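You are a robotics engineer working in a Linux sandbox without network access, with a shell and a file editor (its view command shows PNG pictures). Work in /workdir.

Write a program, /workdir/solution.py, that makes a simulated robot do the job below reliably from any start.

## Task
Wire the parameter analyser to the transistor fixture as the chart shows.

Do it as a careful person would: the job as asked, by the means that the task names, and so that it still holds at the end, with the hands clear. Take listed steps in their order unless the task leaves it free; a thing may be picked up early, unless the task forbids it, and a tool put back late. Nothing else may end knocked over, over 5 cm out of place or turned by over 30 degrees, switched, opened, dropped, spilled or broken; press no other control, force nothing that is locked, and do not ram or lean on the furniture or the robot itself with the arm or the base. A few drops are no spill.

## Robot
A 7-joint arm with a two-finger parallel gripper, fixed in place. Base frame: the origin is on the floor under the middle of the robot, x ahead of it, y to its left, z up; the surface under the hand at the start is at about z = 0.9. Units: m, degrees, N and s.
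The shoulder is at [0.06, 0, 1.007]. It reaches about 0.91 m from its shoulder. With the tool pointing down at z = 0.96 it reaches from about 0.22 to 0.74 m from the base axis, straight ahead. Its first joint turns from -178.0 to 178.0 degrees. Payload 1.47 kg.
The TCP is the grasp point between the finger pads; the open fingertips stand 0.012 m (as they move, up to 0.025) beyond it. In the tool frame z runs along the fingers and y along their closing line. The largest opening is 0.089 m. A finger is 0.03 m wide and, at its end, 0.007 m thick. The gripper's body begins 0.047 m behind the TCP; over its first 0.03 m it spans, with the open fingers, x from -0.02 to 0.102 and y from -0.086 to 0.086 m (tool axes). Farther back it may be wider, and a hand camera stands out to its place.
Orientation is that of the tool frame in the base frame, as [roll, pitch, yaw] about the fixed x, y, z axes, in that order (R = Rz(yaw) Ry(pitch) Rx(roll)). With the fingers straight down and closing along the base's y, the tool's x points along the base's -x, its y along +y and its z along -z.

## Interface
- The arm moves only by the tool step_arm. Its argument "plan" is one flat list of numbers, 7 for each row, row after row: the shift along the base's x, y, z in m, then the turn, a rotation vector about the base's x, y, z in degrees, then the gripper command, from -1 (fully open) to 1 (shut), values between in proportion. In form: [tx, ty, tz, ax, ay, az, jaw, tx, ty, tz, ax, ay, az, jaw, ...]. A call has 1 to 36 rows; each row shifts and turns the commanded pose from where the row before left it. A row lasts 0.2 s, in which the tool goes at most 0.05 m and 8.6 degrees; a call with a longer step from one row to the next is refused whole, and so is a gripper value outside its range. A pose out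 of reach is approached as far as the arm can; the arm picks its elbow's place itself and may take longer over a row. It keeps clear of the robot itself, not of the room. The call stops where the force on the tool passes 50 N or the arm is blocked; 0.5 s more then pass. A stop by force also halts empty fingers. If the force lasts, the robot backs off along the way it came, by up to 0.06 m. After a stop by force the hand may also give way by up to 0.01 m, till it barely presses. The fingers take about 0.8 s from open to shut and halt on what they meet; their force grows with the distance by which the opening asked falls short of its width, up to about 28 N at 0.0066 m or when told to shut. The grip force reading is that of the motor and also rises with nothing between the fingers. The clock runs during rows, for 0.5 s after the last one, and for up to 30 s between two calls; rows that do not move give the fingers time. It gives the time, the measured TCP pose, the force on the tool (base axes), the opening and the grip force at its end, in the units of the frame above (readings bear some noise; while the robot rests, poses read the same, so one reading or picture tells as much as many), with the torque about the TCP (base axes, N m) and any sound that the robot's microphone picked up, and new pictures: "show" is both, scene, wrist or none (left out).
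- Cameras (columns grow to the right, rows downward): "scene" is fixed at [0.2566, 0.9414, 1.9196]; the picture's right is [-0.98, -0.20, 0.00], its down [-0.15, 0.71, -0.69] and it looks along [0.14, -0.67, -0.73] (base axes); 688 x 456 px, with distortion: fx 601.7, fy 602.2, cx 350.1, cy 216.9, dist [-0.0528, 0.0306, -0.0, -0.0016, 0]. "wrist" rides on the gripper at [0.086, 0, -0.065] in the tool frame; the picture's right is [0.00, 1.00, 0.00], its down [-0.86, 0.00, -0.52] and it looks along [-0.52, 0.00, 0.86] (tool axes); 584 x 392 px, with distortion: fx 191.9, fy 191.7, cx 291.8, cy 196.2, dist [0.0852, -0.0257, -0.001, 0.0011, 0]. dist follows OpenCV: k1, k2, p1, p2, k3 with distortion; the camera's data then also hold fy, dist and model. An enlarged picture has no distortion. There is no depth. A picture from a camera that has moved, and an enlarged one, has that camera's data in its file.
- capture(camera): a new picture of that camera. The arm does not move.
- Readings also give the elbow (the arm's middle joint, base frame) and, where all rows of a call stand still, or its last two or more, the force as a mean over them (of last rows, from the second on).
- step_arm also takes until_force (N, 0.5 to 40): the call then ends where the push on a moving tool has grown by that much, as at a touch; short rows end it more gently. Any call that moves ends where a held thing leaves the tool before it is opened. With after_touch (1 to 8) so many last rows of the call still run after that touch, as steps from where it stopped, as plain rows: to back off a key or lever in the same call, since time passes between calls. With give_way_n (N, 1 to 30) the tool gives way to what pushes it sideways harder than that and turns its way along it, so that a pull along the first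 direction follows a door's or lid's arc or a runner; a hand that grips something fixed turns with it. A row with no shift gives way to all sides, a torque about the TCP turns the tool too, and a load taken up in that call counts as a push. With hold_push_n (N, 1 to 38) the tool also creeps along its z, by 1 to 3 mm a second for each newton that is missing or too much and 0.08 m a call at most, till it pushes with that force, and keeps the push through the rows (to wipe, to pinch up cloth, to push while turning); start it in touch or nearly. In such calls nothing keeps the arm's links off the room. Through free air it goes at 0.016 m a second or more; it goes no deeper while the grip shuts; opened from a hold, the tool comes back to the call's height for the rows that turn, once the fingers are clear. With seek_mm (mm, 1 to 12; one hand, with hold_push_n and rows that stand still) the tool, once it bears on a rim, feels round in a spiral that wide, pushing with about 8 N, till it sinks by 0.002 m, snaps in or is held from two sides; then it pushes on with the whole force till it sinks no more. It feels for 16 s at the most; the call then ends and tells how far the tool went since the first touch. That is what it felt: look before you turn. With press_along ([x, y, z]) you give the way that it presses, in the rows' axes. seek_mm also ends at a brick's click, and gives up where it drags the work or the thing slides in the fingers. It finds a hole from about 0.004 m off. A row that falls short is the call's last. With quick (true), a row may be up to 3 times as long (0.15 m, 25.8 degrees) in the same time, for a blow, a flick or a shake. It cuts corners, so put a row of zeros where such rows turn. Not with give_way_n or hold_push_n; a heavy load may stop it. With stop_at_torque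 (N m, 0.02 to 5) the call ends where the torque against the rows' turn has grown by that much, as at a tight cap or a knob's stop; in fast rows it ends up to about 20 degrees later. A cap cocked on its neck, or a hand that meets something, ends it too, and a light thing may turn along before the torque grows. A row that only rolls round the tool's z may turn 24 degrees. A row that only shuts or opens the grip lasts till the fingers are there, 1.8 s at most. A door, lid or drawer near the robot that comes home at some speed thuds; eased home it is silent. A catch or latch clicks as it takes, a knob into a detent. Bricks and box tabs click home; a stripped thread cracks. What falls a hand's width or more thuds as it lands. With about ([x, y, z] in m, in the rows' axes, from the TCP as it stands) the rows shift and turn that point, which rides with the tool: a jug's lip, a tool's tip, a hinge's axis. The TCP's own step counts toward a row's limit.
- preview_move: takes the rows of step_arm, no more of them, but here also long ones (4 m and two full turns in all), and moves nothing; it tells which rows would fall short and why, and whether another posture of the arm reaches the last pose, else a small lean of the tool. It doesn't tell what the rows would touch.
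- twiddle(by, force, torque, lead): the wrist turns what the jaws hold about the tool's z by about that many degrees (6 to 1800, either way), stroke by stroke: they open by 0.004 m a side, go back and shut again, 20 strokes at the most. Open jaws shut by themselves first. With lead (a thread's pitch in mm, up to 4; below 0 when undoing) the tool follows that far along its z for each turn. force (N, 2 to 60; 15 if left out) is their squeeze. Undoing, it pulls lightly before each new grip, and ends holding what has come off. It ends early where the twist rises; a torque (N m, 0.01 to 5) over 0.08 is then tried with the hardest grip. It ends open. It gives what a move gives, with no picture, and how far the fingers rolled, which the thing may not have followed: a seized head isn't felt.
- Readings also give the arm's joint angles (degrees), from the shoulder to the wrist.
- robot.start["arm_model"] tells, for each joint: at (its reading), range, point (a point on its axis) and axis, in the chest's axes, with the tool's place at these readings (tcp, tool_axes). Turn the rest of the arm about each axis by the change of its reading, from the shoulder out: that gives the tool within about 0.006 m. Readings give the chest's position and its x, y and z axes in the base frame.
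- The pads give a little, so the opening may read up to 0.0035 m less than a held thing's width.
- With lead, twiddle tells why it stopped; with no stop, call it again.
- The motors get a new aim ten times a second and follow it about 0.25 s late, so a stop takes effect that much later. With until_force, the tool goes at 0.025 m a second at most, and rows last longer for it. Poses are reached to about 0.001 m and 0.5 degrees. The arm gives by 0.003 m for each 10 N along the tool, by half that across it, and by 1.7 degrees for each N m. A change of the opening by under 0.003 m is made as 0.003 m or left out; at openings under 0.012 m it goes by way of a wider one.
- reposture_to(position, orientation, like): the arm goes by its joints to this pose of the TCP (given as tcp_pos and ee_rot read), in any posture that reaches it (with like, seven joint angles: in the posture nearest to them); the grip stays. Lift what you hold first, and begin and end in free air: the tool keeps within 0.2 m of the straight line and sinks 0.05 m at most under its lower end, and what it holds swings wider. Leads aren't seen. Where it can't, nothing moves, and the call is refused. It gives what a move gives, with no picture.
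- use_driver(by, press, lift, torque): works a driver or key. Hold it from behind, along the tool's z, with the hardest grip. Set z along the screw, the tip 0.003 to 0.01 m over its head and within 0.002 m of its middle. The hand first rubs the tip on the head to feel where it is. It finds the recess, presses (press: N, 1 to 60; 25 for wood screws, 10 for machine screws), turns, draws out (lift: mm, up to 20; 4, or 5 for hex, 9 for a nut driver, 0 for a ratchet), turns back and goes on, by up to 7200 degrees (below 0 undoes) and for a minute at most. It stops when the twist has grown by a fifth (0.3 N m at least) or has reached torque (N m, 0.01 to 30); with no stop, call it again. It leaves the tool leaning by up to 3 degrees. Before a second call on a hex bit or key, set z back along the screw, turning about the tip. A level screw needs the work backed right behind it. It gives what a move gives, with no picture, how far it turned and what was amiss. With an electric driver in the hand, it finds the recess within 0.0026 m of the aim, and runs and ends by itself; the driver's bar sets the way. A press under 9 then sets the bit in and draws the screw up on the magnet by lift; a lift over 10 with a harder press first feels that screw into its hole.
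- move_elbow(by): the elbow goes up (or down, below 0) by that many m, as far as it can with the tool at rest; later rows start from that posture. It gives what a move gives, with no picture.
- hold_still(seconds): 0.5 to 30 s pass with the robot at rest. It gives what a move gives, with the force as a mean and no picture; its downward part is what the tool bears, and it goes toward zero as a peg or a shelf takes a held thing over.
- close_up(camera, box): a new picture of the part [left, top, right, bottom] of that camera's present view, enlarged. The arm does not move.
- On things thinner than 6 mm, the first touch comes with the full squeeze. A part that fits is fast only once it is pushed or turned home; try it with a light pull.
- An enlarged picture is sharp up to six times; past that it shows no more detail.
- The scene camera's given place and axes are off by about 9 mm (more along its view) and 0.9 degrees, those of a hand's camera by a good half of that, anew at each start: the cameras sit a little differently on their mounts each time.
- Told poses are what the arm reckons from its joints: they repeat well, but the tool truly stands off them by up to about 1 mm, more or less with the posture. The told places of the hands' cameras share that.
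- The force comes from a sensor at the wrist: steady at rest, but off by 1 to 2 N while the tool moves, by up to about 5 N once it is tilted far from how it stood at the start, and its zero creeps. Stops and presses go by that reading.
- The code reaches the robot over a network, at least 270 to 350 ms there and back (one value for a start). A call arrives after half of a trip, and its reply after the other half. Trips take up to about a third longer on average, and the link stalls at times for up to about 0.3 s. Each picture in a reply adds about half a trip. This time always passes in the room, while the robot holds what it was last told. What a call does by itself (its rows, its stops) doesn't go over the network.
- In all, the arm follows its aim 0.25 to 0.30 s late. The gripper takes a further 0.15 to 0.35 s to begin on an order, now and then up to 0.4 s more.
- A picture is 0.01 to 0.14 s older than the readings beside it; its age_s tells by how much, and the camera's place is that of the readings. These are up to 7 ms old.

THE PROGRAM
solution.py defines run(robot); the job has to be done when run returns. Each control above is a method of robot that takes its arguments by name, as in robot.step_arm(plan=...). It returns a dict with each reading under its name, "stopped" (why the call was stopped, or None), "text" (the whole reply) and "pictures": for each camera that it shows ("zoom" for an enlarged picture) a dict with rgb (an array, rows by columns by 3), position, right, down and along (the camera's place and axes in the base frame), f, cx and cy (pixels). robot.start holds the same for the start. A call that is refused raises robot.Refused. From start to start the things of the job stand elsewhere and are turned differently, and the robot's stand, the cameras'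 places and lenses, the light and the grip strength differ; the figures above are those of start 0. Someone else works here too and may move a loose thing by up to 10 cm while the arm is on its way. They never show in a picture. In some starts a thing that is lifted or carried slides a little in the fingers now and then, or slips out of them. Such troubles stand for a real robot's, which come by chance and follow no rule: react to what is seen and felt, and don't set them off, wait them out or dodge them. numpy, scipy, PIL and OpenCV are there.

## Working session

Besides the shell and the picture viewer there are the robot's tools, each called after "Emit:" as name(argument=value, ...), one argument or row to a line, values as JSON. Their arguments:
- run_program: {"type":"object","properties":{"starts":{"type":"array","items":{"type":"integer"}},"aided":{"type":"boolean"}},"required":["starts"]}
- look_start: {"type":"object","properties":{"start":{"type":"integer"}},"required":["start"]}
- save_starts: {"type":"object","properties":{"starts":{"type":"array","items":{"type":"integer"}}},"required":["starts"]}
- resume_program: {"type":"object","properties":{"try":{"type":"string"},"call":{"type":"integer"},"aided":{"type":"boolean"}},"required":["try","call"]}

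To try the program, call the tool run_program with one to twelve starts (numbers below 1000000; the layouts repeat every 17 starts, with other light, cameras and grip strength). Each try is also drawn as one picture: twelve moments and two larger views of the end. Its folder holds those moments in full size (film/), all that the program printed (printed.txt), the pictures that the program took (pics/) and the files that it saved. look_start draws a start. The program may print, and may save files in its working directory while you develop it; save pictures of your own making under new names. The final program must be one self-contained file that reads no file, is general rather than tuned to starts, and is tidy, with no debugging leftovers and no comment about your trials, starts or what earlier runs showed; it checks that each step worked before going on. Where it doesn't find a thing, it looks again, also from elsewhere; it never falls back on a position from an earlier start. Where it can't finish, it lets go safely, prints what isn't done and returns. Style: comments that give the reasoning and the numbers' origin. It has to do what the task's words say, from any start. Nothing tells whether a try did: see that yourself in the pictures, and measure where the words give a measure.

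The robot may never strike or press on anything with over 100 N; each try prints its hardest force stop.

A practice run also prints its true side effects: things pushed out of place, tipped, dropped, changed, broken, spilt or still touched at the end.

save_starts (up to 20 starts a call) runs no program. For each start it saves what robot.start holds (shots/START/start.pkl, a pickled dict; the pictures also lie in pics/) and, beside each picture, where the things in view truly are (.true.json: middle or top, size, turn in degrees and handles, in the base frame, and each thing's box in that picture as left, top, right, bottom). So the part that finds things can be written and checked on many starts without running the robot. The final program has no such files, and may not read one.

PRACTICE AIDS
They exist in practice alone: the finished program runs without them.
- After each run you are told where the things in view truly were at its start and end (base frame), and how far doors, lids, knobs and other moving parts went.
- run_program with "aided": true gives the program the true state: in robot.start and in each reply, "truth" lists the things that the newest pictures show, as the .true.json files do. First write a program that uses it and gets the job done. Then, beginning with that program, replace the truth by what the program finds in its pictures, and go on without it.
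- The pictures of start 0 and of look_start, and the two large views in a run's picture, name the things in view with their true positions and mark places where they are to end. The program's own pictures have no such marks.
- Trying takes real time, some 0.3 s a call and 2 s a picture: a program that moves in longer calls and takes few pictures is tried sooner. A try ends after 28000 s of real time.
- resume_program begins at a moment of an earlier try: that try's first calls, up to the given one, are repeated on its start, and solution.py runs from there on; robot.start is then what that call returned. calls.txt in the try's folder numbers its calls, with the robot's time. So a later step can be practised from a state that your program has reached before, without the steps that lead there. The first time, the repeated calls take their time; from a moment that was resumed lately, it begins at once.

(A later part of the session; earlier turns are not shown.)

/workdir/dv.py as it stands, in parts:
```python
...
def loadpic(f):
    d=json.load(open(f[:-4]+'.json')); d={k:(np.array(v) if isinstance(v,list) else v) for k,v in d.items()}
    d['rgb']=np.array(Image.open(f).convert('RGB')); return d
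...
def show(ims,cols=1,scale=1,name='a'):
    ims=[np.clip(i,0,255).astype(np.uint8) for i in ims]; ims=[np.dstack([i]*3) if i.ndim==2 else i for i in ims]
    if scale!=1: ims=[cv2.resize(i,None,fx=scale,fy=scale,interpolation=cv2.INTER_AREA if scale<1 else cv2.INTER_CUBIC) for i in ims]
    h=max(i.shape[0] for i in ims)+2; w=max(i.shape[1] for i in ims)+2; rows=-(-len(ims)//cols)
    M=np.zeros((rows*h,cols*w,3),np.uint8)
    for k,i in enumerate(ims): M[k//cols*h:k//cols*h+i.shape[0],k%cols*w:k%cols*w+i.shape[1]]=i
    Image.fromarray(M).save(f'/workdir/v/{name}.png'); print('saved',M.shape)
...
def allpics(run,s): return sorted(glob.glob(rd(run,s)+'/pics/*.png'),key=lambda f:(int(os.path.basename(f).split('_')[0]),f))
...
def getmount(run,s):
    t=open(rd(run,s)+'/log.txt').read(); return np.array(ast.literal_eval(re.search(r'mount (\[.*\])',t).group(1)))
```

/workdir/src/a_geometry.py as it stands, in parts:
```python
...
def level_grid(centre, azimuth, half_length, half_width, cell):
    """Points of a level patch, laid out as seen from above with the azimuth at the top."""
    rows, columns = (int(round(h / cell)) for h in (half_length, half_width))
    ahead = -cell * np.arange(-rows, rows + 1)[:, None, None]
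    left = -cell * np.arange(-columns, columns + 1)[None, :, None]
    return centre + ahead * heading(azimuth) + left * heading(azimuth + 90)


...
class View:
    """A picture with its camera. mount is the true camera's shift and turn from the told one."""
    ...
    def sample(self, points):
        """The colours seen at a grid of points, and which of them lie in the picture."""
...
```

```bash
cd /workdir; cat src/c_boxes.py src/i_chart.py; cat sm.py pu.py lg.py dv.py t2.py ih.py
```

```text
# ---------------------------------------------------------------- the two boxes

# Sizes of the apparatus, measured from pictures: seven sockets in a row on each box's top.
SOCKETS = 7
PITCH = 0.038
SOCKET_RADIUS = 0.0083
BOX_HALF_WIDTH, BOX_FRONT, BOX_BACK = 0.148, 0.049, 0.098
ANALYSER_HEIGHT, FIXTURE_HEIGHT = 0.070, 0.055
PORTRAIT_CELL = 0.0005


class Box:
    """pose: the middle socket's x, y, z, the azimuth of the box's back, and the row's slope."""

    def __init__(self, name, height, pose):
        self.name, self.height, self.pose = name, height, np.array(pose, float)
        self.portrait = None
        self.plugged = {}

    @property
    def centre(self):
        return self.pose[:3]

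    @property
    def azimuth(self):
        return self.pose[3]

    def point(self, back, left, pose=None):
        """A point of the top, given from the middle socket."""
        pose = self.pose if pose is None else pose
        back, left = np.asarray(back)[..., None], np.asarray(left)[..., None]
        return pose[:3] + back * heading(pose[3]) + left * (heading(pose[3] + 90) + pose[4] * UP)

    def socket(self, index, pose=None):
        """Sockets count from the left as the robot sees them."""
        return self.point(0.0, (SOCKETS // 2 - np.asarray(index)) * PITCH, pose)

    def local(self, points):
        """Back, left and height over the top."""
        axes = np.column_stack([heading(self.azimuth), heading(self.azimuth + 90), UP])
        return (points - self.centre) @ axes

    def outside(self, points):
        """Level distance from the box's outline, below 0 within it."""
        local = self.local(points)
        along = np.maximum(local[..., 0] - BOX_BACK, -BOX_FRONT - local[..., 0])
        across = np.abs(local[..., 1]) - BOX_HALF_WIDTH
        return np.where((along > 0) & (across > 0), np.hypot(along, across), np.maximum(along, across))

    def corners(self):
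        return self.point(np.array([-BOX_FRONT, -BOX_FRONT, BOX_BACK, BOX_BACK]),
                          np.array([1, -1, -1, 1]) * BOX_HALF_WIDTH)

    def grey(self, colours):
        """The lettering is black on the analyser and white on the fixture; coloured leads fade from this."""
        return colours.max(-1) if self.name == "analyser" else colours.min(-1)

    def top_grid(self, pose, margin, cell):
        """The top without its rounded edge, in whole cells of all the sizes in use, plus a margin."""
        return level_grid(self.point(0.024, 0.0, pose), pose[3], 0.072 + margin, 0.144 + margin, cell)

    def match(self, view, cell, reach, turns):
        """The pose, within reach and these turns, at which a view best shows the portrait's lettering."""
        def lettering(colours):
            grey = self.grey(colours)
            return cv2.GaussianBlur(grey, (0, 0), 0.7) - cv2.GaussianBlur(grey, (0, 0), 0.008 / cell)

        size = self.top_grid(self.pose, 0.0, cell).shape[1::-1]
        template = lettering(cv2.resize(self.portrait, size, interpolation=cv2.INTER_AREA))
        # Only the lettering's own places count, so that plugs and cords on the top do little harm.
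        mask = ndimage.maximum_filter(np.abs(template) > 0.4 * np.abs(template).max(), int(0.006 / cell) + 1)
        fits = []
        for angle in turns:
            grid = self.top_grid(self.pose + [0, 0, 0, angle, 0], reach, cell)
            row, column, score = peak(correlate(lettering(view.sample(grid)[0]), template, mask))
            fits.append((*grid_point(grid, row + size[1] // 2, column + size[0] // 2), self.azimuth + angle, score))
        fits = np.array(fits)
        best, _, score = peak(fits[:, 4:])
        x, y, z, azimuth = (np.interp(best, np.arange(len(fits)), fits[:, k]) for k in range(4))
        return np.r_[[x, y, z] - 0.024 * heading(azimuth), azimuth, self.pose[4]], score


def socket_scores(colours, cell):
    """How much each cell of a level patch looks like the middle of a socket's dark disc."""
    reach = int(round(1.5 * SOCKET_RADIUS / cell))
    radius = cell * np.hypot(*np.mgrid[-reach:reach + 1, -reach:reach + 1])
    template = np.clip((radius - SOCKET_RADIUS) / max(cell, 0.0005), -1, 1)
    # The middle is left out: the hole's bright rim lies there.
    mask = (radius > 0.5 * SOCKET_RADIUS) & (radius < 1.5 * SOCKET_RADIUS)
    return np.pad(correlate(colours.max(-1), template, mask), reach)


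def spot_socket(view, guess, reach):
    """The socket within reach of the guess, on the level of the guess, and how well it matches."""
    half = reach + 1.5 * SOCKET_RADIUS
    grid = level_grid(guess, 0, half, half, 0.0004)
    colours, seen = view.sample(grid)
    if not seen.all():
        return guess, 0.0
    row, column, score = peak(socket_scores(colours, 0.0004))
    return grid_point(grid, row, column), score


def find_socket_rows(view, level):
    """Rows of seven evenly spaced discs: (end to end sockets, mean colour of the top) each."""
    cell = 0.0012
    grid = level_grid(np.r_[view.place[:2], level], 0, 0.55, 0.55, cell)
    colours, seen = view.sample(grid)
    score = socket_scores(colours, cell) * seen
    spots = np.argwhere((score == ndimage.maximum_filter(score, 11)) & (score > 0.55))
    lenient = ndimage.maximum_filter(score, 3)
    found = []
    for first in spots:
        span = np.linalg.norm(spots - first, axis=1) * cell / (PITCH * (SOCKETS - 1))
        for last in spots[np.abs(span - 1) < 0.12]:
            cells = np.rint(np.linspace(first, last, SOCKETS)).astype(int)
            scores = np.sort(lenient[tuple(cells.T)])
            # Glare or a cord may spoil one socket of the row.
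            if scores[1] > 0.5:
                found.append((scores.mean(), cells))
    rows = []
    for _, cells in sorted(found, key=lambda item: -item[0]):
        points = grid[tuple(cells.T)]
        if all(np.linalg.norm(points[3] - other[3]) > 5 * PITCH for other, _ in rows):
            between = (cells[1:] + cells[:-1]) // 2
            rows.append((points, np.median(colours[tuple(between.T)], axis=0)))
    return rows[:2]


def boxes_in(view, table):
    """The analyser and the fixture as one picture from above places them, or None."""
    rows = find_socket_rows(view, table + (ANALYSER_HEIGHT + FIXTURE_HEIGHT) / 2)
    if len(rows) < 2:
        return None
    # The fixture is the blue box, the analyser the pale one.
    rows.sort(key=lambda row: row[1][2] / row[1].sum())
    boxes = []
    for (points, _), name, height in zip(rows, ("analyser", "fixture"), (ANALYSER_HEIGHT, FIXTURE_HEIGHT)):
        along = points[-1] - points[0]
        # The known length of the row gives its distance from the camera.
        centre = view.place + (points.mean(0) - view.place) * PITCH * (SOCKETS - 1) / np.linalg.norm(along)
        back = np.cross(UP, along)
        boxes.append(Box(name, height, [*centre, azimuth_of(back * np.sign(back @ centre)), 0.0]))
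    return boxes


def sightings_in(view, boxes, reach):
    """(picture, box number, socket number, pixel) of the bare sockets that a view shows well."""
    found = []
    for number, box in enumerate(boxes):
        for index in range(SOCKETS):
            point, score = spot_socket(view, box.socket(index), reach)
            if score > 0.8:
                found.append((view.picture, number, index, view.project(point)))
    return found


def adjust(sightings, boxes, mount, free_mount):
    """Fit the boxes' poses, and the camera's mount if asked, to the sightings; gives the mount."""
    groups = {}
    for picture, number, index, pixel in sightings:
        groups.setdefault((id(picture), number), (picture, number, []))[2].append((index, *pixel))
    groups = [(picture, number, np.array(rows)) for picture, number, rows in groups.values()]
    start = np.r_[mount, boxes[0].pose, boxes[1].pose]
    # Loose priors, so that whatever the sightings leave open stays as it was. The mount is told
    # to about 5 mm and half a degree.
    spread = np.r_[np.repeat([0.005, 0.01], 3) * (1 if free_mount else 1e-4), [0.1, 0.1, 0.01, 20, 0.02] * 2]

    def errors(change):
        values = start + change * spread
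        parts = [change]
        for picture, number, rows in groups:
            view = View(picture, values[:6])
            points = boxes[number].socket(rows[:, 0], values[6 + 5 * number:11 + 5 * number])
            # In units of a milliradian, which is about what a sighting is good to.
            parts.append(((view.project(points) - rows[:, 1:]) / view.focal * 1000).ravel())
        return np.concatenate(parts)

    values = start + least_squares(errors, np.zeros(16), loss="soft_l1", f_scale=2.0).x * spread
    boxes[0].pose, boxes[1].pose = values[6:11], values[11:16]
    return values[:6]


# ---------------------------------------------------------------- reading the chart

# The chart stands about this far behind the sockets and leans back by this many degrees. That
# only serves to see it roughly square; its colour bars then give its exact lie.
CHART_BACK, CHART_LEAN, CHART_CELL = 0.19, 10, 0.001
# Its print, in lengths of a colour bar: the rows' pitch, and how far from a bar's left end the
# analyser's and the fixture's socket are named.
ROW_PITCH = 0.22
NAME_COLUMNS = ((-0.66, -0.03), (1.03, 1.40))


def find_bars(colours, seen):
    """Left and right end (column, row) of each hue's bar in an upright picture of the chart."""
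    colours = cv2.GaussianBlur(colours, (0, 0), 1.0)
    # The paper is the lightest colourless thing about.
    darkest = colours.min(-1) * seen
    tone = colours / np.median(colours[darkest >= np.percentile(darkest, 92)], axis=0)
    hue, chroma = hue_and_chroma(tone)
    nearest = np.argmin([np.abs(wrap(hue - middle)) for middle, _ in HUES.values()], axis=0)
    bars = {}
    for number, colour in enumerate(HUES):
        # Closing along the bar bridges the word that is printed on it.
        paint = np.uint8(seen & (nearest == number) & (chroma > 0.2) & (chroma > 0.35 * tone.max(-1)))
        paint = cv2.morphologyEx(paint, cv2.MORPH_CLOSE, np.ones((1, 55)))
        for outline in cv2.findContours(paint, cv2.RETR_EXTERNAL, cv2.CHAIN_APPROX_SIMPLE)[0]:
            middle, size, angle = cv2.minAreaRect(outline)
            length, height = max(size), min(size)
            half = length / 2 * heading(angle if size[0] > size[1] else angle + 90)[:2]
            # A bar is about 15 cm long and a ninth as high.
            if (0.1 < length * CHART_CELL < 0.22 and 6 * height < length < 14 * height
                    and cv2.contourArea(outline) > 0.6 * length * height and abs(half[0]) > 0.45 * length):
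                bars[colour] = np.array([middle - half, middle + half])[::1 if half[0] > 0 else -1]
    return bars


def chart_layout(view, plane):
    """Each hue's row, counted from the topmost, and a map from (bar lengths, rows) to points; or None."""
    bars = find_bars(*view.sample(plane))
    if len(bars) < len(HUES):
        return None
    colours = sorted(bars, key=lambda colour: bars[colour][:, 1].mean())
    ends = np.array([bars[colour] for colour in colours])
    gaps = np.diff(ends[..., 1].mean(1)) / (ROW_PITCH * np.linalg.norm(ends[:, 1] - ends[:, 0], axis=1).mean())
    rows = np.r_[0, np.cumsum(np.rint(gaps))].astype(int)
    homography, _ = cv2.findHomography(np.float64([(end, row) for row in rows for end in (0, 1)]), ends.reshape(-1, 2))
    if homography is None:
        return None

    def points(across, down):
        cells = cv2.perspectiveTransform(np.stack(np.meshgrid(np.float64(across), np.float64(down)), -1), homography)
        return grid_point(plane, cells[..., 1:], cells[..., :1])

    return dict(zip(rows, colours)), points


def word_in(ink):
    """The word in the middle of a patch (ink is bright), cut to its outline and brought to one size."""
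    ink = cv2.GaussianBlur(ink - np.median(ink), (0, 0), 0.8)
    height, width = ink.shape
    pieces, _ = ndimage.label(ink > 0.5 * np.percentile(ink[height // 4:-height // 4, width // 4:-width // 4], 97))
    # Neighbouring words and the paper's edge run out of the patch, and grain is small.
    letters = np.array([(rows.start, columns.start, rows.stop, columns.stop) for rows, columns in ndimage.find_objects(pieces)
                        if 0 < rows.start < rows.stop - 0.15 * height and rows.stop < height
                        and 0 < columns.start and columns.stop < width])
    if not len(letters):
        return np.zeros((24, 48), np.float32)
    (top, left), (bottom, right) = letters[:, :2].min(0), letters[:, 2:].max(0)
    return cv2.GaussianBlur(cv2.resize(ink[top:bottom, left:right], (48, 24)), (0, 0), 1.0)


def socket_names(box):
    """Pictures of the names that are printed in front of a box's sockets."""
    ink = box.grey(box.portrait) * (-1 if box.name == "analyser" else 1)
    back, left = np.moveaxis(box.local(box.top_grid(box.pose, 0.0, PORTRAIT_CELL))[..., :2], -1, 0)
    band = ink[(back[:, 0] < -0.012) & (back[:, 0] > -0.046)]
    return [word_in(band[:, np.abs(left[0] - (SOCKETS // 2 - index) * PITCH) < 0.021]) for index in range(SOCKETS)]


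def chart_in(view, plane, boxes):
    """(colour, analyser's socket, fixture's socket) for each row; None unless all of it reads clearly."""
    layout = chart_layout(view, plane)
    if not layout:
        return None
    hues, points = layout
    # The black and the white row may lie above, between or below the others.
    for first in range(max(hues) - SOCKETS + 1, 1):
        rows, sockets = range(first, first + SOCKETS), []
        for box, (start, stop) in zip(boxes, NAME_COLUMNS):
            # Chart and boxes share their type, so the names are matched as pictures.
            words = [word_in(-view.sample(points(np.arange(start, stop, 0.004), row + np.linspace(-0.8, 0.8, 88)))[0].mean(-1))
                     for row in rows]
            names = socket_names(box)
            scores = np.array([[correlate(word, name)[0, 0] * bool(name.any()) for name in names] for word in words])
            log('chart', box.name, scores.argmax(1), scores.max(1).round(2), (scores.max(1) - np.sort(scores)[:, -2]).round(2))
            if scores.max(1).min() > 0.6 and len(set(scores.argmax(1))) == SOCKETS:
                sockets.append(scores.argmax(1).tolist())
        plain = sorted(set(rows) - set(hues), key=lambda row: view.sample(points([0.1, 0.15, 0.85, 0.9], [row]))[0].mean())
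        if len(sockets) == 2 and len(plain) == 2:
            colours = {**hues, plain[0]: "black", plain[1]: "white"}
            return list(zip([colours[row] for row in rows], *sockets))
    return None


def read_chart(bench):
    """Look at the chart, from several places if need be, until it reads clearly."""
    arm, middle = bench.arm, sum(box.centre for box in bench.boxes) / 2
    slope = turn(bench.left, CHART_LEAN) @ UP
    plane = (middle + bench.ahead * CHART_BACK + slope * np.arange(0.36, -0.1, -CHART_CELL)[:, None, None]
             + bench.left * np.arange(0.5, -0.5, -CHART_CELL)[:, None])
    for near, aside in product((0.13, 0.2, 0.08), (0.0, 0.14, -0.14)):
        # The hand can't lean much further without twisting the arm; the wide lens still takes the chart in.
        arm.move(camera_pose(middle - bench.ahead * near + bench.left * aside + UP * (0.32 + 0.4 * near), bench.azimuth, 28))
        layout = chart_layout(arm.look(), plane)
        if layout:
            hues, points = layout
            close = arm.look_at(points([NAME_COLUMNS[0][0], NAME_COLUMNS[1][1]], [max(hues) - SOCKETS, SOCKETS]))
            chart = chart_in(close, plane, bench.boxes)
            if chart:
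                return chart
    raise Trouble("the chart could not be read")


import sys,re,glob
run=int(sys.argv[1]); starts=sys.argv[2:] or sorted([d.split('start')[1] for d in glob.glob(f'/workdir/runs/{run:03d}_start*')],key=int)
SH={'the fingers did not get hold of the lead':'nohold','the lead slipped out':'SLIP','the arm was stopped':'STOPPED'}
for s in starts:
    n=0; out=[]; cur=None
    for l in open(f'/workdir/runs/{run:03d}_start{s}/log.txt'):
        w=l.split()
        if not w: continue
        if w[0]=='.': 
            n=int(w[1])
            if 'pop' in l: out.append(f'POP@{n}')
            if 'thud' in l: out.append(f'THUD@{n}')
            continue
        if w[0]=='=====':
            key=(w[1][:3]+w[2][0].upper()+w[3]) if w[1]!='slide' else 'slide'
            out.append(f'| {key}@{n}' if key!=cur else f',{n}'); cur=key
        elif w[0]=='TROUBLE':
            t=' '.join(w[1:]); out.append(SH.get(t,t.replace('the plug did not go into the ','').replace('analyser: ','').replace('fixture: ','')[:30]))
        elif w[0]=='relocate': out.append('reloc')
        elif w[0]=='cord': out.append('cord')
        elif w[0]=='push' and w[1]!='seated': out.append(w[1][0])
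        elif w[0]=='measured': 
            v=re.findall(r'-?\d+\.\d*',l); out.append(f'M{w[1][0]}({float(v[0]):.3f},{float(v[1]):.3f},{float(v[3]):.0f})')
        elif w[0]=='stands' and out and out[-1]!='INSPECT': out.append('INSPECT'); cur=None
    t=' '.join(out).replace(' ,',',')
    t=re.sub(r'(\| \w+@\d+ )+(?=\||INSPECT)',lambda m:'|'+'.'*m.group(0).count('|')+' ',t)
    print(s,':',t[:int(1500)],'\n')
import sys,re,glob,numpy as np
run=int(sys.argv[1]); starts=sys.argv[2:] or sorted([d.split('start')[1] for d in glob.glob(f'/workdir/runs/{run:03d}_start*')],key=int)
for s in starts:
    out=[]; box=None
    for l in open(f'/workdir/runs/{run:03d}_start{s}/log.txt'):
        w=l.split()
        if w and w[0]=='=====' and w[1]!='slide': top=0.9705 if w[2]=='analyser' else 0.9555
        if w and w[0]=='tip':
            t=[float(x) for x in re.findall(r'-?\d+\.\d*',l)]; drop=(t[0]*np.sin(np.radians(40))+t[2]*np.cos(np.radians(40)))/1000; out.append('|')
        if w and w[0]=='push' and w[1]!='missed':
            rec=[[float(x) for x in re.findall(r'-?\d+\.?\d*',r)] for r in w[4:]]
            d0=(top+drop-float(w[3]))*1000
            k=len(rec)-1 if w[1]=='stuck' else max(len(rec)-2,0)
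            out.append(f"{w[1][1]}{d0+rec[k][0]:.0f}/{max(r[1] for r in rec):.0f}")
    print(s,' '.join(out).replace('| ','|').replace(' |','|')[:420])
import sys,re
run,s=int(sys.argv[1]),sys.argv[2]
a=int(sys.argv[3]) if len(sys.argv)>3 else 0; b=int(sys.argv[4]) if len(sys.argv)>4 else 10**9
skip=sys.argv[5].split(',') if len(sys.argv)>5 else []
n=0; last=None; rep=[]
for l in open(f'/workdir/runs/{run:03d}_start{s}/log.txt'):
    l=l.rstrip().replace('np.float64','').replace('array','')
    if l.startswith('   .'):
        n=int(l.split()[1])
        if 'calls' in skip and a<=n<=b: print(l[:170])
        continue
    if a<=n<=b and l.split()[0] not in skip and l.split()[0] not in ('strain','mount'):
        print(n,re.sub(r'(\d\.\d{3})\d+',r'\1',re.sub(r' +',' ',l))[:260])
import json, glob, os, sys, pickle, numpy as np, cv2
from PIL import Image
src=''.join(open(f).read() for f in sorted(glob.glob('/workdir/src/[a-z]_*.py')))
def log(*a): pass
exec(compile(src,'sol','exec'))
np.set_printoptions(precision=4, suppress=True, linewidth=200)
def rundir(run): return glob.glob(f'/workdir/runs/{int(run):03d}_*')[0]
def loadpic(f):
    d=json.load(open(f[:-4]+'.json')); d={k:(np.array(v) if isinstance(v,list) else v) for k,v in d.items()}
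    d['rgb']=np.array(Image.open(f).convert('RGB')); return d
def pics(run,pat='*'): return sorted(glob.glob(rundir(run)+f'/pics/{pat}.png'),key=lambda f:int(os.path.basename(f).split('_')[0]))
def pic(run,n): return loadpic([f for f in pics(run,f'{n:03d}_*') if 'scene' not in f or n>0][0])
def show(ims,cols=1,scale=1,name='a'):
    ims=[np.clip(i,0,255).astype(np.uint8) for i in ims]; ims=[np.dstack([i]*3) if i.ndim==2 else i for i in ims]
    if scale!=1: ims=[cv2.resize(i,None,fx=scale,fy=scale,interpolation=cv2.INTER_AREA if scale<1 else cv2.INTER_CUBIC) for i in ims]
    h=max(i.shape[0] for i in ims)+2; w=max(i.shape[1] for i in ims)+2; rows=-(-len(ims)//cols)
    M=np.zeros((rows*h,cols*w,3),np.uint8)
    for k,i in enumerate(ims): M[k//cols*h:k//cols*h+i.shape[0],k%cols*w:k%cols*w+i.shape[1]]=i
    Image.fromarray(M).save(f'/workdir/v/{name}.png'); print('saved',M.shape)
import re,ast
def survey012(s):
    d=glob.glob(f'/workdir/runs/012_start{s}')[0]; t=open(d+'/printed.txt').read()
    mount=np.array(ast.literal_eval(re.search(r'mount (\[.*\])',t).group(1))); b=ast.literal_eval(re.search(r'boxes (\[\[.*\]\])',t).group(1))
    boxes=[Box('analyser',.07,b[0]),Box('fixture',.055,b[1])]
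    fs=sorted(glob.glob(d+'/pics/*.png'))
    return mount,boxes,[View(loadpic(f),mount) for f in fs[2:]]
def truth(s):
    out={}
    for cam in ('scene','wrist'):
        for t in json.load(open(f'/workdir/shots/{s}/pics/000_{cam}.true.json'))['things']:
            if 'plug' in t['name']: out[(t['name'].split()[0],tuple(t['centre']))]=(t['name'].split()[0],np.array(t['centre']),t['yaw']+90)
    return list(out.values())
def rd(run,s): return f'/workdir/runs/{run:03d}_start{s}'
def allpics(run,s): return sorted(glob.glob(rd(run,s)+'/pics/*.png'),key=lambda f:(int(os.path.basename(f).split('_')[0]),f))
def index(run,s):
    "per-plug sections of log.txt: (title, lines, picture files)"
    fs=[f for f in allpics(run,s) if not os.path.basename(f).startswith('000')]
    calls=[l.split() for l in open(rd(run,s)+'/calls.txt')]; T={int(c[0]):float(c[1]) for c in calls if c and c[0].isdigit()}
    secs=[['survey',[],[]]]; k=0
    for l in open(rd(run,s)+'/log.txt'):
        if l.startswith('====='): secs.append([l.strip()[6:],[],[]])
        secs[-1][1].append(l.rstrip().replace('np.float64','').replace('array',''))
        if l.startswith('   .') and (' capture ' in l or ' close_up ' in l or l.rstrip().endswith('[pic]')) and k<len(fs): secs[-1][2].append(fs[k]); k+=1
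    return secs
def getmount(run,s):
    t=open(rd(run,s)+'/log.txt').read(); return np.array(ast.literal_eval(re.search(r'mount (\[.*\])',t).group(1)))
from dv import *
def after(run,s,key):
    fs=[f for f in allpics(run,s) if not os.path.basename(f).startswith('000')]; k=0; out=[]
    for l in open(rd(run,s)+'/log.txt'):
        if l.startswith('   .') and (' capture ' in l or ' close_up ' in l or l.rstrip().endswith('[pic]')): k+=1
        if l.startswith(key): out.append(fs[k-1])
    return out
if __name__=='__main__':
    fs=after(27,0,'in front')+after(27,11,'in front')+after(28,0,'in front')[:1]+after(28,11,'in front')[:1]+after(28,10,'in front')[:1]+after(28,14,'in front')[-1:]
    print(fs); show([np.array(Image.open(f).convert('RGB')) for f in fs],2,1.3)

def bycall(run,s):
    "call number -> picture file"
    fs=[f for f in allpics(run,s) if not os.path.basename(f).startswith('000')]; k=0; out={}
    for l in open(rd(run,s)+'/log.txt'):
        if l.startswith('   .') and (' capture ' in l or ' close_up ' in l or l.rstrip().endswith('[pic]')):
            if k<len(fs): out[int(l.split()[1])]=fs[k]
            k+=1
    return out
def between(run,s,a,b): return [f for n,f in bycall(run,s).items() if a<=n<=b]
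def im(f,crop=None):
    a=np.array(Image.open(f).convert('RGB'))
    return a if crop is None else cv2.resize(a[crop[1]:crop[3],crop[0]:crop[2]],(584,392),interpolation=cv2.INTER_CUBIC)
from t2 import *
def hovers(run,s):
    "per insertion: dict(call,title,tip,grasp pic,hover pic,results)"
    pc=bycall(run,s); out=[]; n=0; title=None
    for l in open(rd(run,s)+'/log.txt'):
        w=l.split()
        if not w: continue
        if w[0]=='.': n=int(w[1]); continue
        if w[0]=='=====': title=w[1:]
        if w[0]=='tip': cur=dict(s=s,call=n,title=title,tip=np.array([float(x) for x in re.findall(r'-?\d+\.\d*',l)])/1000,grasp=pc[n],res='',push=[])
        if w[0]=='hover': cur['hover']=pc[n]; cur['hscore']=float(w[2]); out.append(cur)
        if w[0]=='push': cur['res']+={'missed':'m','stuck':'s','seated':'E'}[w[1]]; cur['push'].append(l)
    return out
AX=np.array([np.sin(np.radians(40)),0,np.cos(np.radians(40))])
def inhand(f,mount,cell=0.00025):
    v=View(loadpic(f),mount)
    g=USUAL_TIP+AX*np.arange(0.012,-0.056,-cell)[:,None,None]+np.array([0,1.,0])*np.arange(-0.014,0.014,cell)[None,:,None]
    return v.sample(v.tcp+g@v.tool_axes.T)[0]
if __name__=='__main__':
    ims=[]
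    for s in (29,):
        m=getmount(32,s); H=hovers(32,s)[:20]
        for key in ('grasp','hover'):
            for h in H:
                a=np.clip(inhand(h[key],m)*1.5,0,255).astype(np.uint8); cv2.line(a,(0,48),(20,48),(255,0,255)); cv2.putText(a,h['res'][:8],(2,265),0,0.45,(255,255,255)); cv2.putText(a,str(h['call']),(2,12),0,0.45,(255,0,255)); ims.append(a)
    show(ims[:10]+ims[20:30]+ims[10:20]+ims[30:],10,1.1)
```

```bash
cd /workdir; ls; ls runs | tail -20; df -h . | tail -1
```

```text
__pycache__
ba1.py
dv.py
e_cord.py
e_free.py
e_lift.py
e_main.py
e_pad.py
e_peel.py
e_res.py
e_step.py
e_survey.py
e_tip.py
e_under.py
exp1.py
exp2.py
exp3.py
exp4.py
exp5.py
ih.py
k2.py
kin.py
lg.py
lib.py
m1.py
m2.py
m3.py
mk.sh
mont.py
old_f_work.py
old_g_free_prop.py
old_h_free_one.py
old_h_free_two.py
pics
pu.py
runs
shots
sm.py
solution.py
src
start0
t1.py
t2.py
t3.py
t4.py
t5.py
t6.py
t7.py
t8.py
t_find.py
v
030_start0
030_start10
030_start11
030_start14
031_start0
031_start10
031_start11
031_start14
032_start17
032_start21
032_start22
032_start24
032_start25
032_start26
032_start27
032_start28
032_start29
032_start30
032_start31
032_start32
/dev/vda        252G  3.9G   78G   5% /
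```

```bash
cd /workdir; ls runs/032_start22 runs/032_start22/film; python3 sm.py 32 | cut -c1-900
```

```text
runs/032_start22:
calls.txt
film
film.png
log.txt
pics
printed.txt
solution.py

runs/032_start22/film:
00_0s.png
01_40s.png
02_79s.png
03_134s.png
04_189s.png
05_263s.png
06_368s.png
07_510s.png
08_668s.png
09_830s.png
10_970s.png
11_1126s.png
17 : |. | bluF3@42 Mf(0.664,-0.219,7) Mf(0.664,-0.219,7) | slide@106 Mf(0.612,-0.210,5),130 Mf(0.640,-0.212,6) Mf(0.640,-0.212,6) |.... | yelF5@270 s | blaF6@315 Ma(0.603,0.104,12) | whiA6@347 reloc,363 s |. | yelA4@437 reloc,454 SLIP,468 Ma(0.586,0.083,22) Mf(0.644,-0.221,6) SLIP,488 Ma(0.559,0.076,33) Mf(0.645,-0.223,6) reloc,510 nohold,526 reloc cord nohold |. | bluA2@572 reloc,588 | oraA1@616 reloc,632 |. | yelA4@690 s INSPECT | blaA5@747 reloc nohold,760 reloc the black cord is out of reach,770 reloc nohold,783 reloc the black cord is out of reach,793 reloc nohold,806 reloc the black cord is out of reach,816 reloc nohold,829 reloc the black cord is out of reach,839 reloc nohold,852 reloc the black cord is out of reach,862 reloc nohold,875 reloc the black cord is out of reach,885 reloc nohold,898 reloc the black cord is out of reach,908 reloc nohold,921 reloc the black cord is out of

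21 : | oraF0@42 s |... | whiF4@173 reloc,189 |. | blaF6@288 Ma(0.643,0.197,17) | whiA6@322 reloc cord nohold,340 reloc cord nohold,366 reloc cord,396 reloc cord,418 reloc cord nohold,436 reloc cord |. | yelA4@489 reloc,506 SLIP,520 Ma(0.629,0.188,23) there is no room to pinch the ,593 there is no room to pinch the ,662 there is no room to pinch the ,731 there is no room to pinch the  | greA3@800 cord,835 m s |.. | redA0@947 s |. | yelA4@1024 reloc,1040 s s INSPECT 

22 : |.. | redF2@97 s |... | blaF6@226 s | whiA6@268 reloc,288 s | blaA5@332 reloc nohold,356 reloc there is no room to pinch the ,369 reloc there is no room to pinch the ,404 reloc,420 s |... | oraA1@548 s |. INSPECT 

24 : |..... | yelF5@183 reloc,203 | blaF6@236 s s | whiA6@295 s |..... | redA0@489 m s INSPECT 

25 : |.... | whiF4@155 reloc nohold,168 reloc there is no room to pinch the ,181 reloc SLIP,195 reloc SLIP,209 reloc nohold,222 reloc there is no room to pinch the  | yelF5@235 reloc,251 |.. | blaA5@339 THUD@351 m m | yelA4@385 reloc,401 s |. | bluA2@477 reloc,493 reloc,509 reloc,525 reloc,541 reloc,558 reloc | oraA1@574 s s | redA0@637 m m m m m m m missed,715 |. | bluA2@777 reloc,793 reloc,809 reloc,825 reloc,841 reloc,857 reloc,873 reloc,889 reloc,905 reloc,922 reloc,938 reloc,954 reloc INSPECT | blaA5@984 reloc nohold,1019 reloc there is no room to pinch the ,1058 reloc there is no room to pinch the ,1088 reloc nohold,1130 reloc nohold,1159 reloc cord nohold | bluA2@1205 reloc,1221 reloc,1237 reloc,1254 reloc nohold,1267 reloc,1283 reloc | blaA5@1299 nohold,1338 reloc nohold,1369 reloc there is no room to pinch the ,1406 reloc nohold,1441 reloc there is no room to pinch the ,1480 rel

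26 : |. | greF1@71 s |.. | whiF4@172 s | yelF5@216 reloc,232 |... | yelA4@345 reloc,361 |.... INSPECT | blaA5@521 reloc nohold,534 reloc the black cord is out of reach,544 reloc nohold,557 reloc the black cord is out of reach,567 reloc nohold,580 reloc the black cord is out of reach,590 reloc nohold,603 reloc the black cord is out of reach,613 reloc nohold,626 reloc the black cord is out of reach,636 reloc nohold,649 reloc the black cord is out of reach,659 reloc nohold,672 reloc the black cord is out of reach,682 reloc nohold,695 reloc the black cord is out of reach,705 reloc nohold,718 reloc the black cord is out of reach INSPECT 

27 :  

28 : |. | bluF3@42 Mf(0.696,-0.152,6) Mf(0.696,-0.152,6) | slide@103 Mf(0.649,-0.143,4),127 Mf(0.679,-0.143,4) Mf(0.678,-0.144,4) |.... | yelF5@270 reloc,290 | blaF6@324 s | whiA6@371 nohold,381 reloc cord,402 m s | blaA5@453 reloc there is no room to pinch the ,474 reloc,490 s s s stuck,564 m m m m m m m missed,636 s | yelA4@681 reloc,697 s |.... INSPECT 

29 : |. | greF1@70 s s | redF2@126 s s |... | blaF6@264 m m m m m m m missed,336 | whiA6@364 reloc,380 | blaA5@407 reloc,423 | yelA4@453 s |. | bluA2@526 THUD@538 SLIP,540 m m m m m m m missed,618 m m m m m m m missed,695 reloc,711 m m s s s stuck,796 reloc |. | redA0@840 Ma(0.625,0.181,-0) cord nohold,875 Ma(0.625,0.181,-0) cord,917 Ma(0.625,0.181,-0) cord,966 Ma(0.625,0.181,-0) cord,1013 Ma(0.625,0.181,-0) cord,1060 Ma(0.625,0.181,-0) cord | bluA2@1095 reloc,1111 reloc,1127 reloc,1143 reloc,1159 reloc,1175 reloc | redA0@1191 Ma(0.625,0.181,-0) cord,1226 m m m m s s s stuck,1333 nohold,1349 reloc cord,1371 reloc,1387 nohold | bluA2@1403 reloc,1419 reloc,1435 reloc,1451 reloc,1467 s | redA0@1512 Ma(0.625,0.181,-0) cord,1551 Ma(0.625,0.181,-0) cord,1590 reloc nohold,1604 Ma(0.625,0.180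,-0) reloc cord,1649 reloc,1670 reloc INSPECT | blaA5@1701 reloc nohold,1714 reloc there is no room to pi

30 : |. | greF1@72 s s s stuck,138 s s s stuck,205 s |... | yelF5@332 reloc,348 s s | blaF6@408 reloc,424 reloc cord,445 s s | whiA6@502 s | blaA5@547 reloc there is no room to pinch the ,564 reloc there is no room to pinch the ,581 reloc there is no room to pinch the ,598 reloc there is no room to pinch the ,615 reloc there is no room to pinch the ,628 reloc there is no room to pinch the  | yelA4@653 reloc,669 s s |. | bluA2@761 s s | oraA1@822 s |. | blaA5@895 reloc there is no room to pinch the ,916 reloc nohold,926 reloc there is no room to pinch the ,963 Ma(0.625,0.180,-0) reloc there is no room to pinch the ,1004 reloc nohold,1033 reloc nohold,1050 reloc the black cord is out of reach,1064 reloc nohold,1081 reloc the black cord is out of reach,1095 reloc nohold,1112 reloc there is no room to pinch the ,1141 reloc the black cord is out of reach INSPECT 

31 : |. | bluF3@42 m s s s POP@109 stuck,115 Mf(0.663,-0.142,-0) Mf(0.723,-0.140,5) | slide@184 Mf(0.721,-0.141,6) Mf(0.721,-0.141,6) the fixture is stuck,220 Mf(0.651,-0.141,2) Mf(0.651,-0.141,2),252 Mf(0.678,-0.144,3) Mf(0.678,-0.144,3) |. | greF1@309 m |. | whiF4@376 s | yelF5@421 reloc,441 |.. | blaA5@536 reloc there is no room to pinch the ,549 reloc there is no room to pinch the ,566 reloc there is no room to pinch the ,579 reloc,595 | yelA4@624 reloc,640 blocked,661 nohold,677 reloc cord,699 reloc,716 nohold |.. | oraA1@788 s | redA0@834 s | yelA4@880 nohold,896 reloc cord,918 reloc,934 nohold,950 reloc cord nohold,968 Ma(0.675,0.180,0) reloc,989 nohold,1005 reloc cord,1026 Ma(0.675,0.180,0) Mf(0.679,-0.144,3) nohold,1082 Ma(0.675,0.180,0) reloc cord,1131 nohold,1147 Ma(0.675,0.180,0) reloc cord Ma(0.675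,0.180,0) INSPECT 

32 : |. | greF1@70 s |. | bluF3@142 m m m m m m m missed,220 |. | yelF5@276 reloc,292 | blaF6@321 reloc,337 THUD@338 reloc POP@345 there is no room to pinch the ,350 Mf(0.693,-0.233,-15) reloc cord,375 reloc,391 s |. | blaA5@465 reloc,481 m m s s s stuck,559 s s s stuck,624 reloc,640 s | yelA4@686 reloc,702 reloc,718 |.... INSPECT | oraF0@877 the orange lead was not found,915 there is no room to pinch the ,957 the orange lead was not found,994 there is no room to pinch the ,1027 there is no room to pinch the ,1072 there is no room to pinch the  | blaF6@1105 nohold,1141 reloc there is no room to pinch the ,1172 reloc there is no room to pinch the ,1202 reloc nohold,1231 reloc there is no room to pinch the ,1254 reloc there is no room to pinch the  | oraF0@1271 the orange lead was not found,1308 the orange lead was not found,1337 there is no room to pinch the ,1378 there is no room to pinc
```

View /workdir/runs/032_start22/film.png

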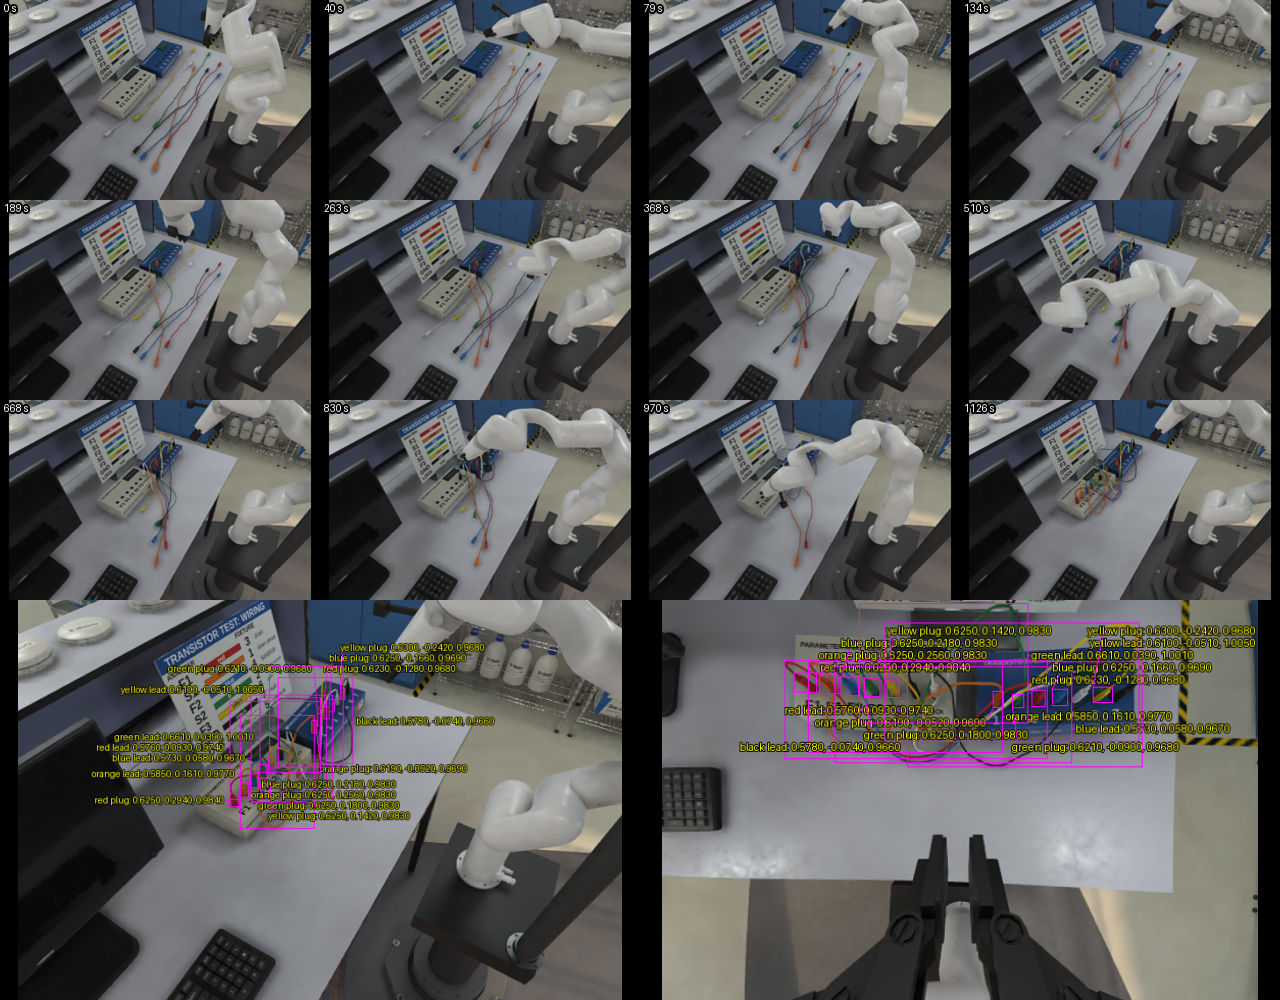

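```bash
cd /workdir; cat > t9.py <<'E'
from t2 import *
ims=[]
for s in (17,21,22,24,25,26,27,28,29,30,31,32):
    m=getmount(32,s); fs=allpics(32,s); f=[x for x in fs if not os.path.basename(x).startswith('000')][0]
    v=View(loadpic(f),m)
    g=level_grid(np.array([0.5,0,0.903]),0,0.27,0.55,0.0017)
    a=np.clip(v.sample(g)[0]*1.2,0,255).astype(np.uint8); cv2.putText(a,str(s%17),(5,20),0,0.7,(255,0,255),2); ims.append(a)
show(ims,2,1)
E
python3 t9.py
```

```text
saved (1926, 1302, 3)
```

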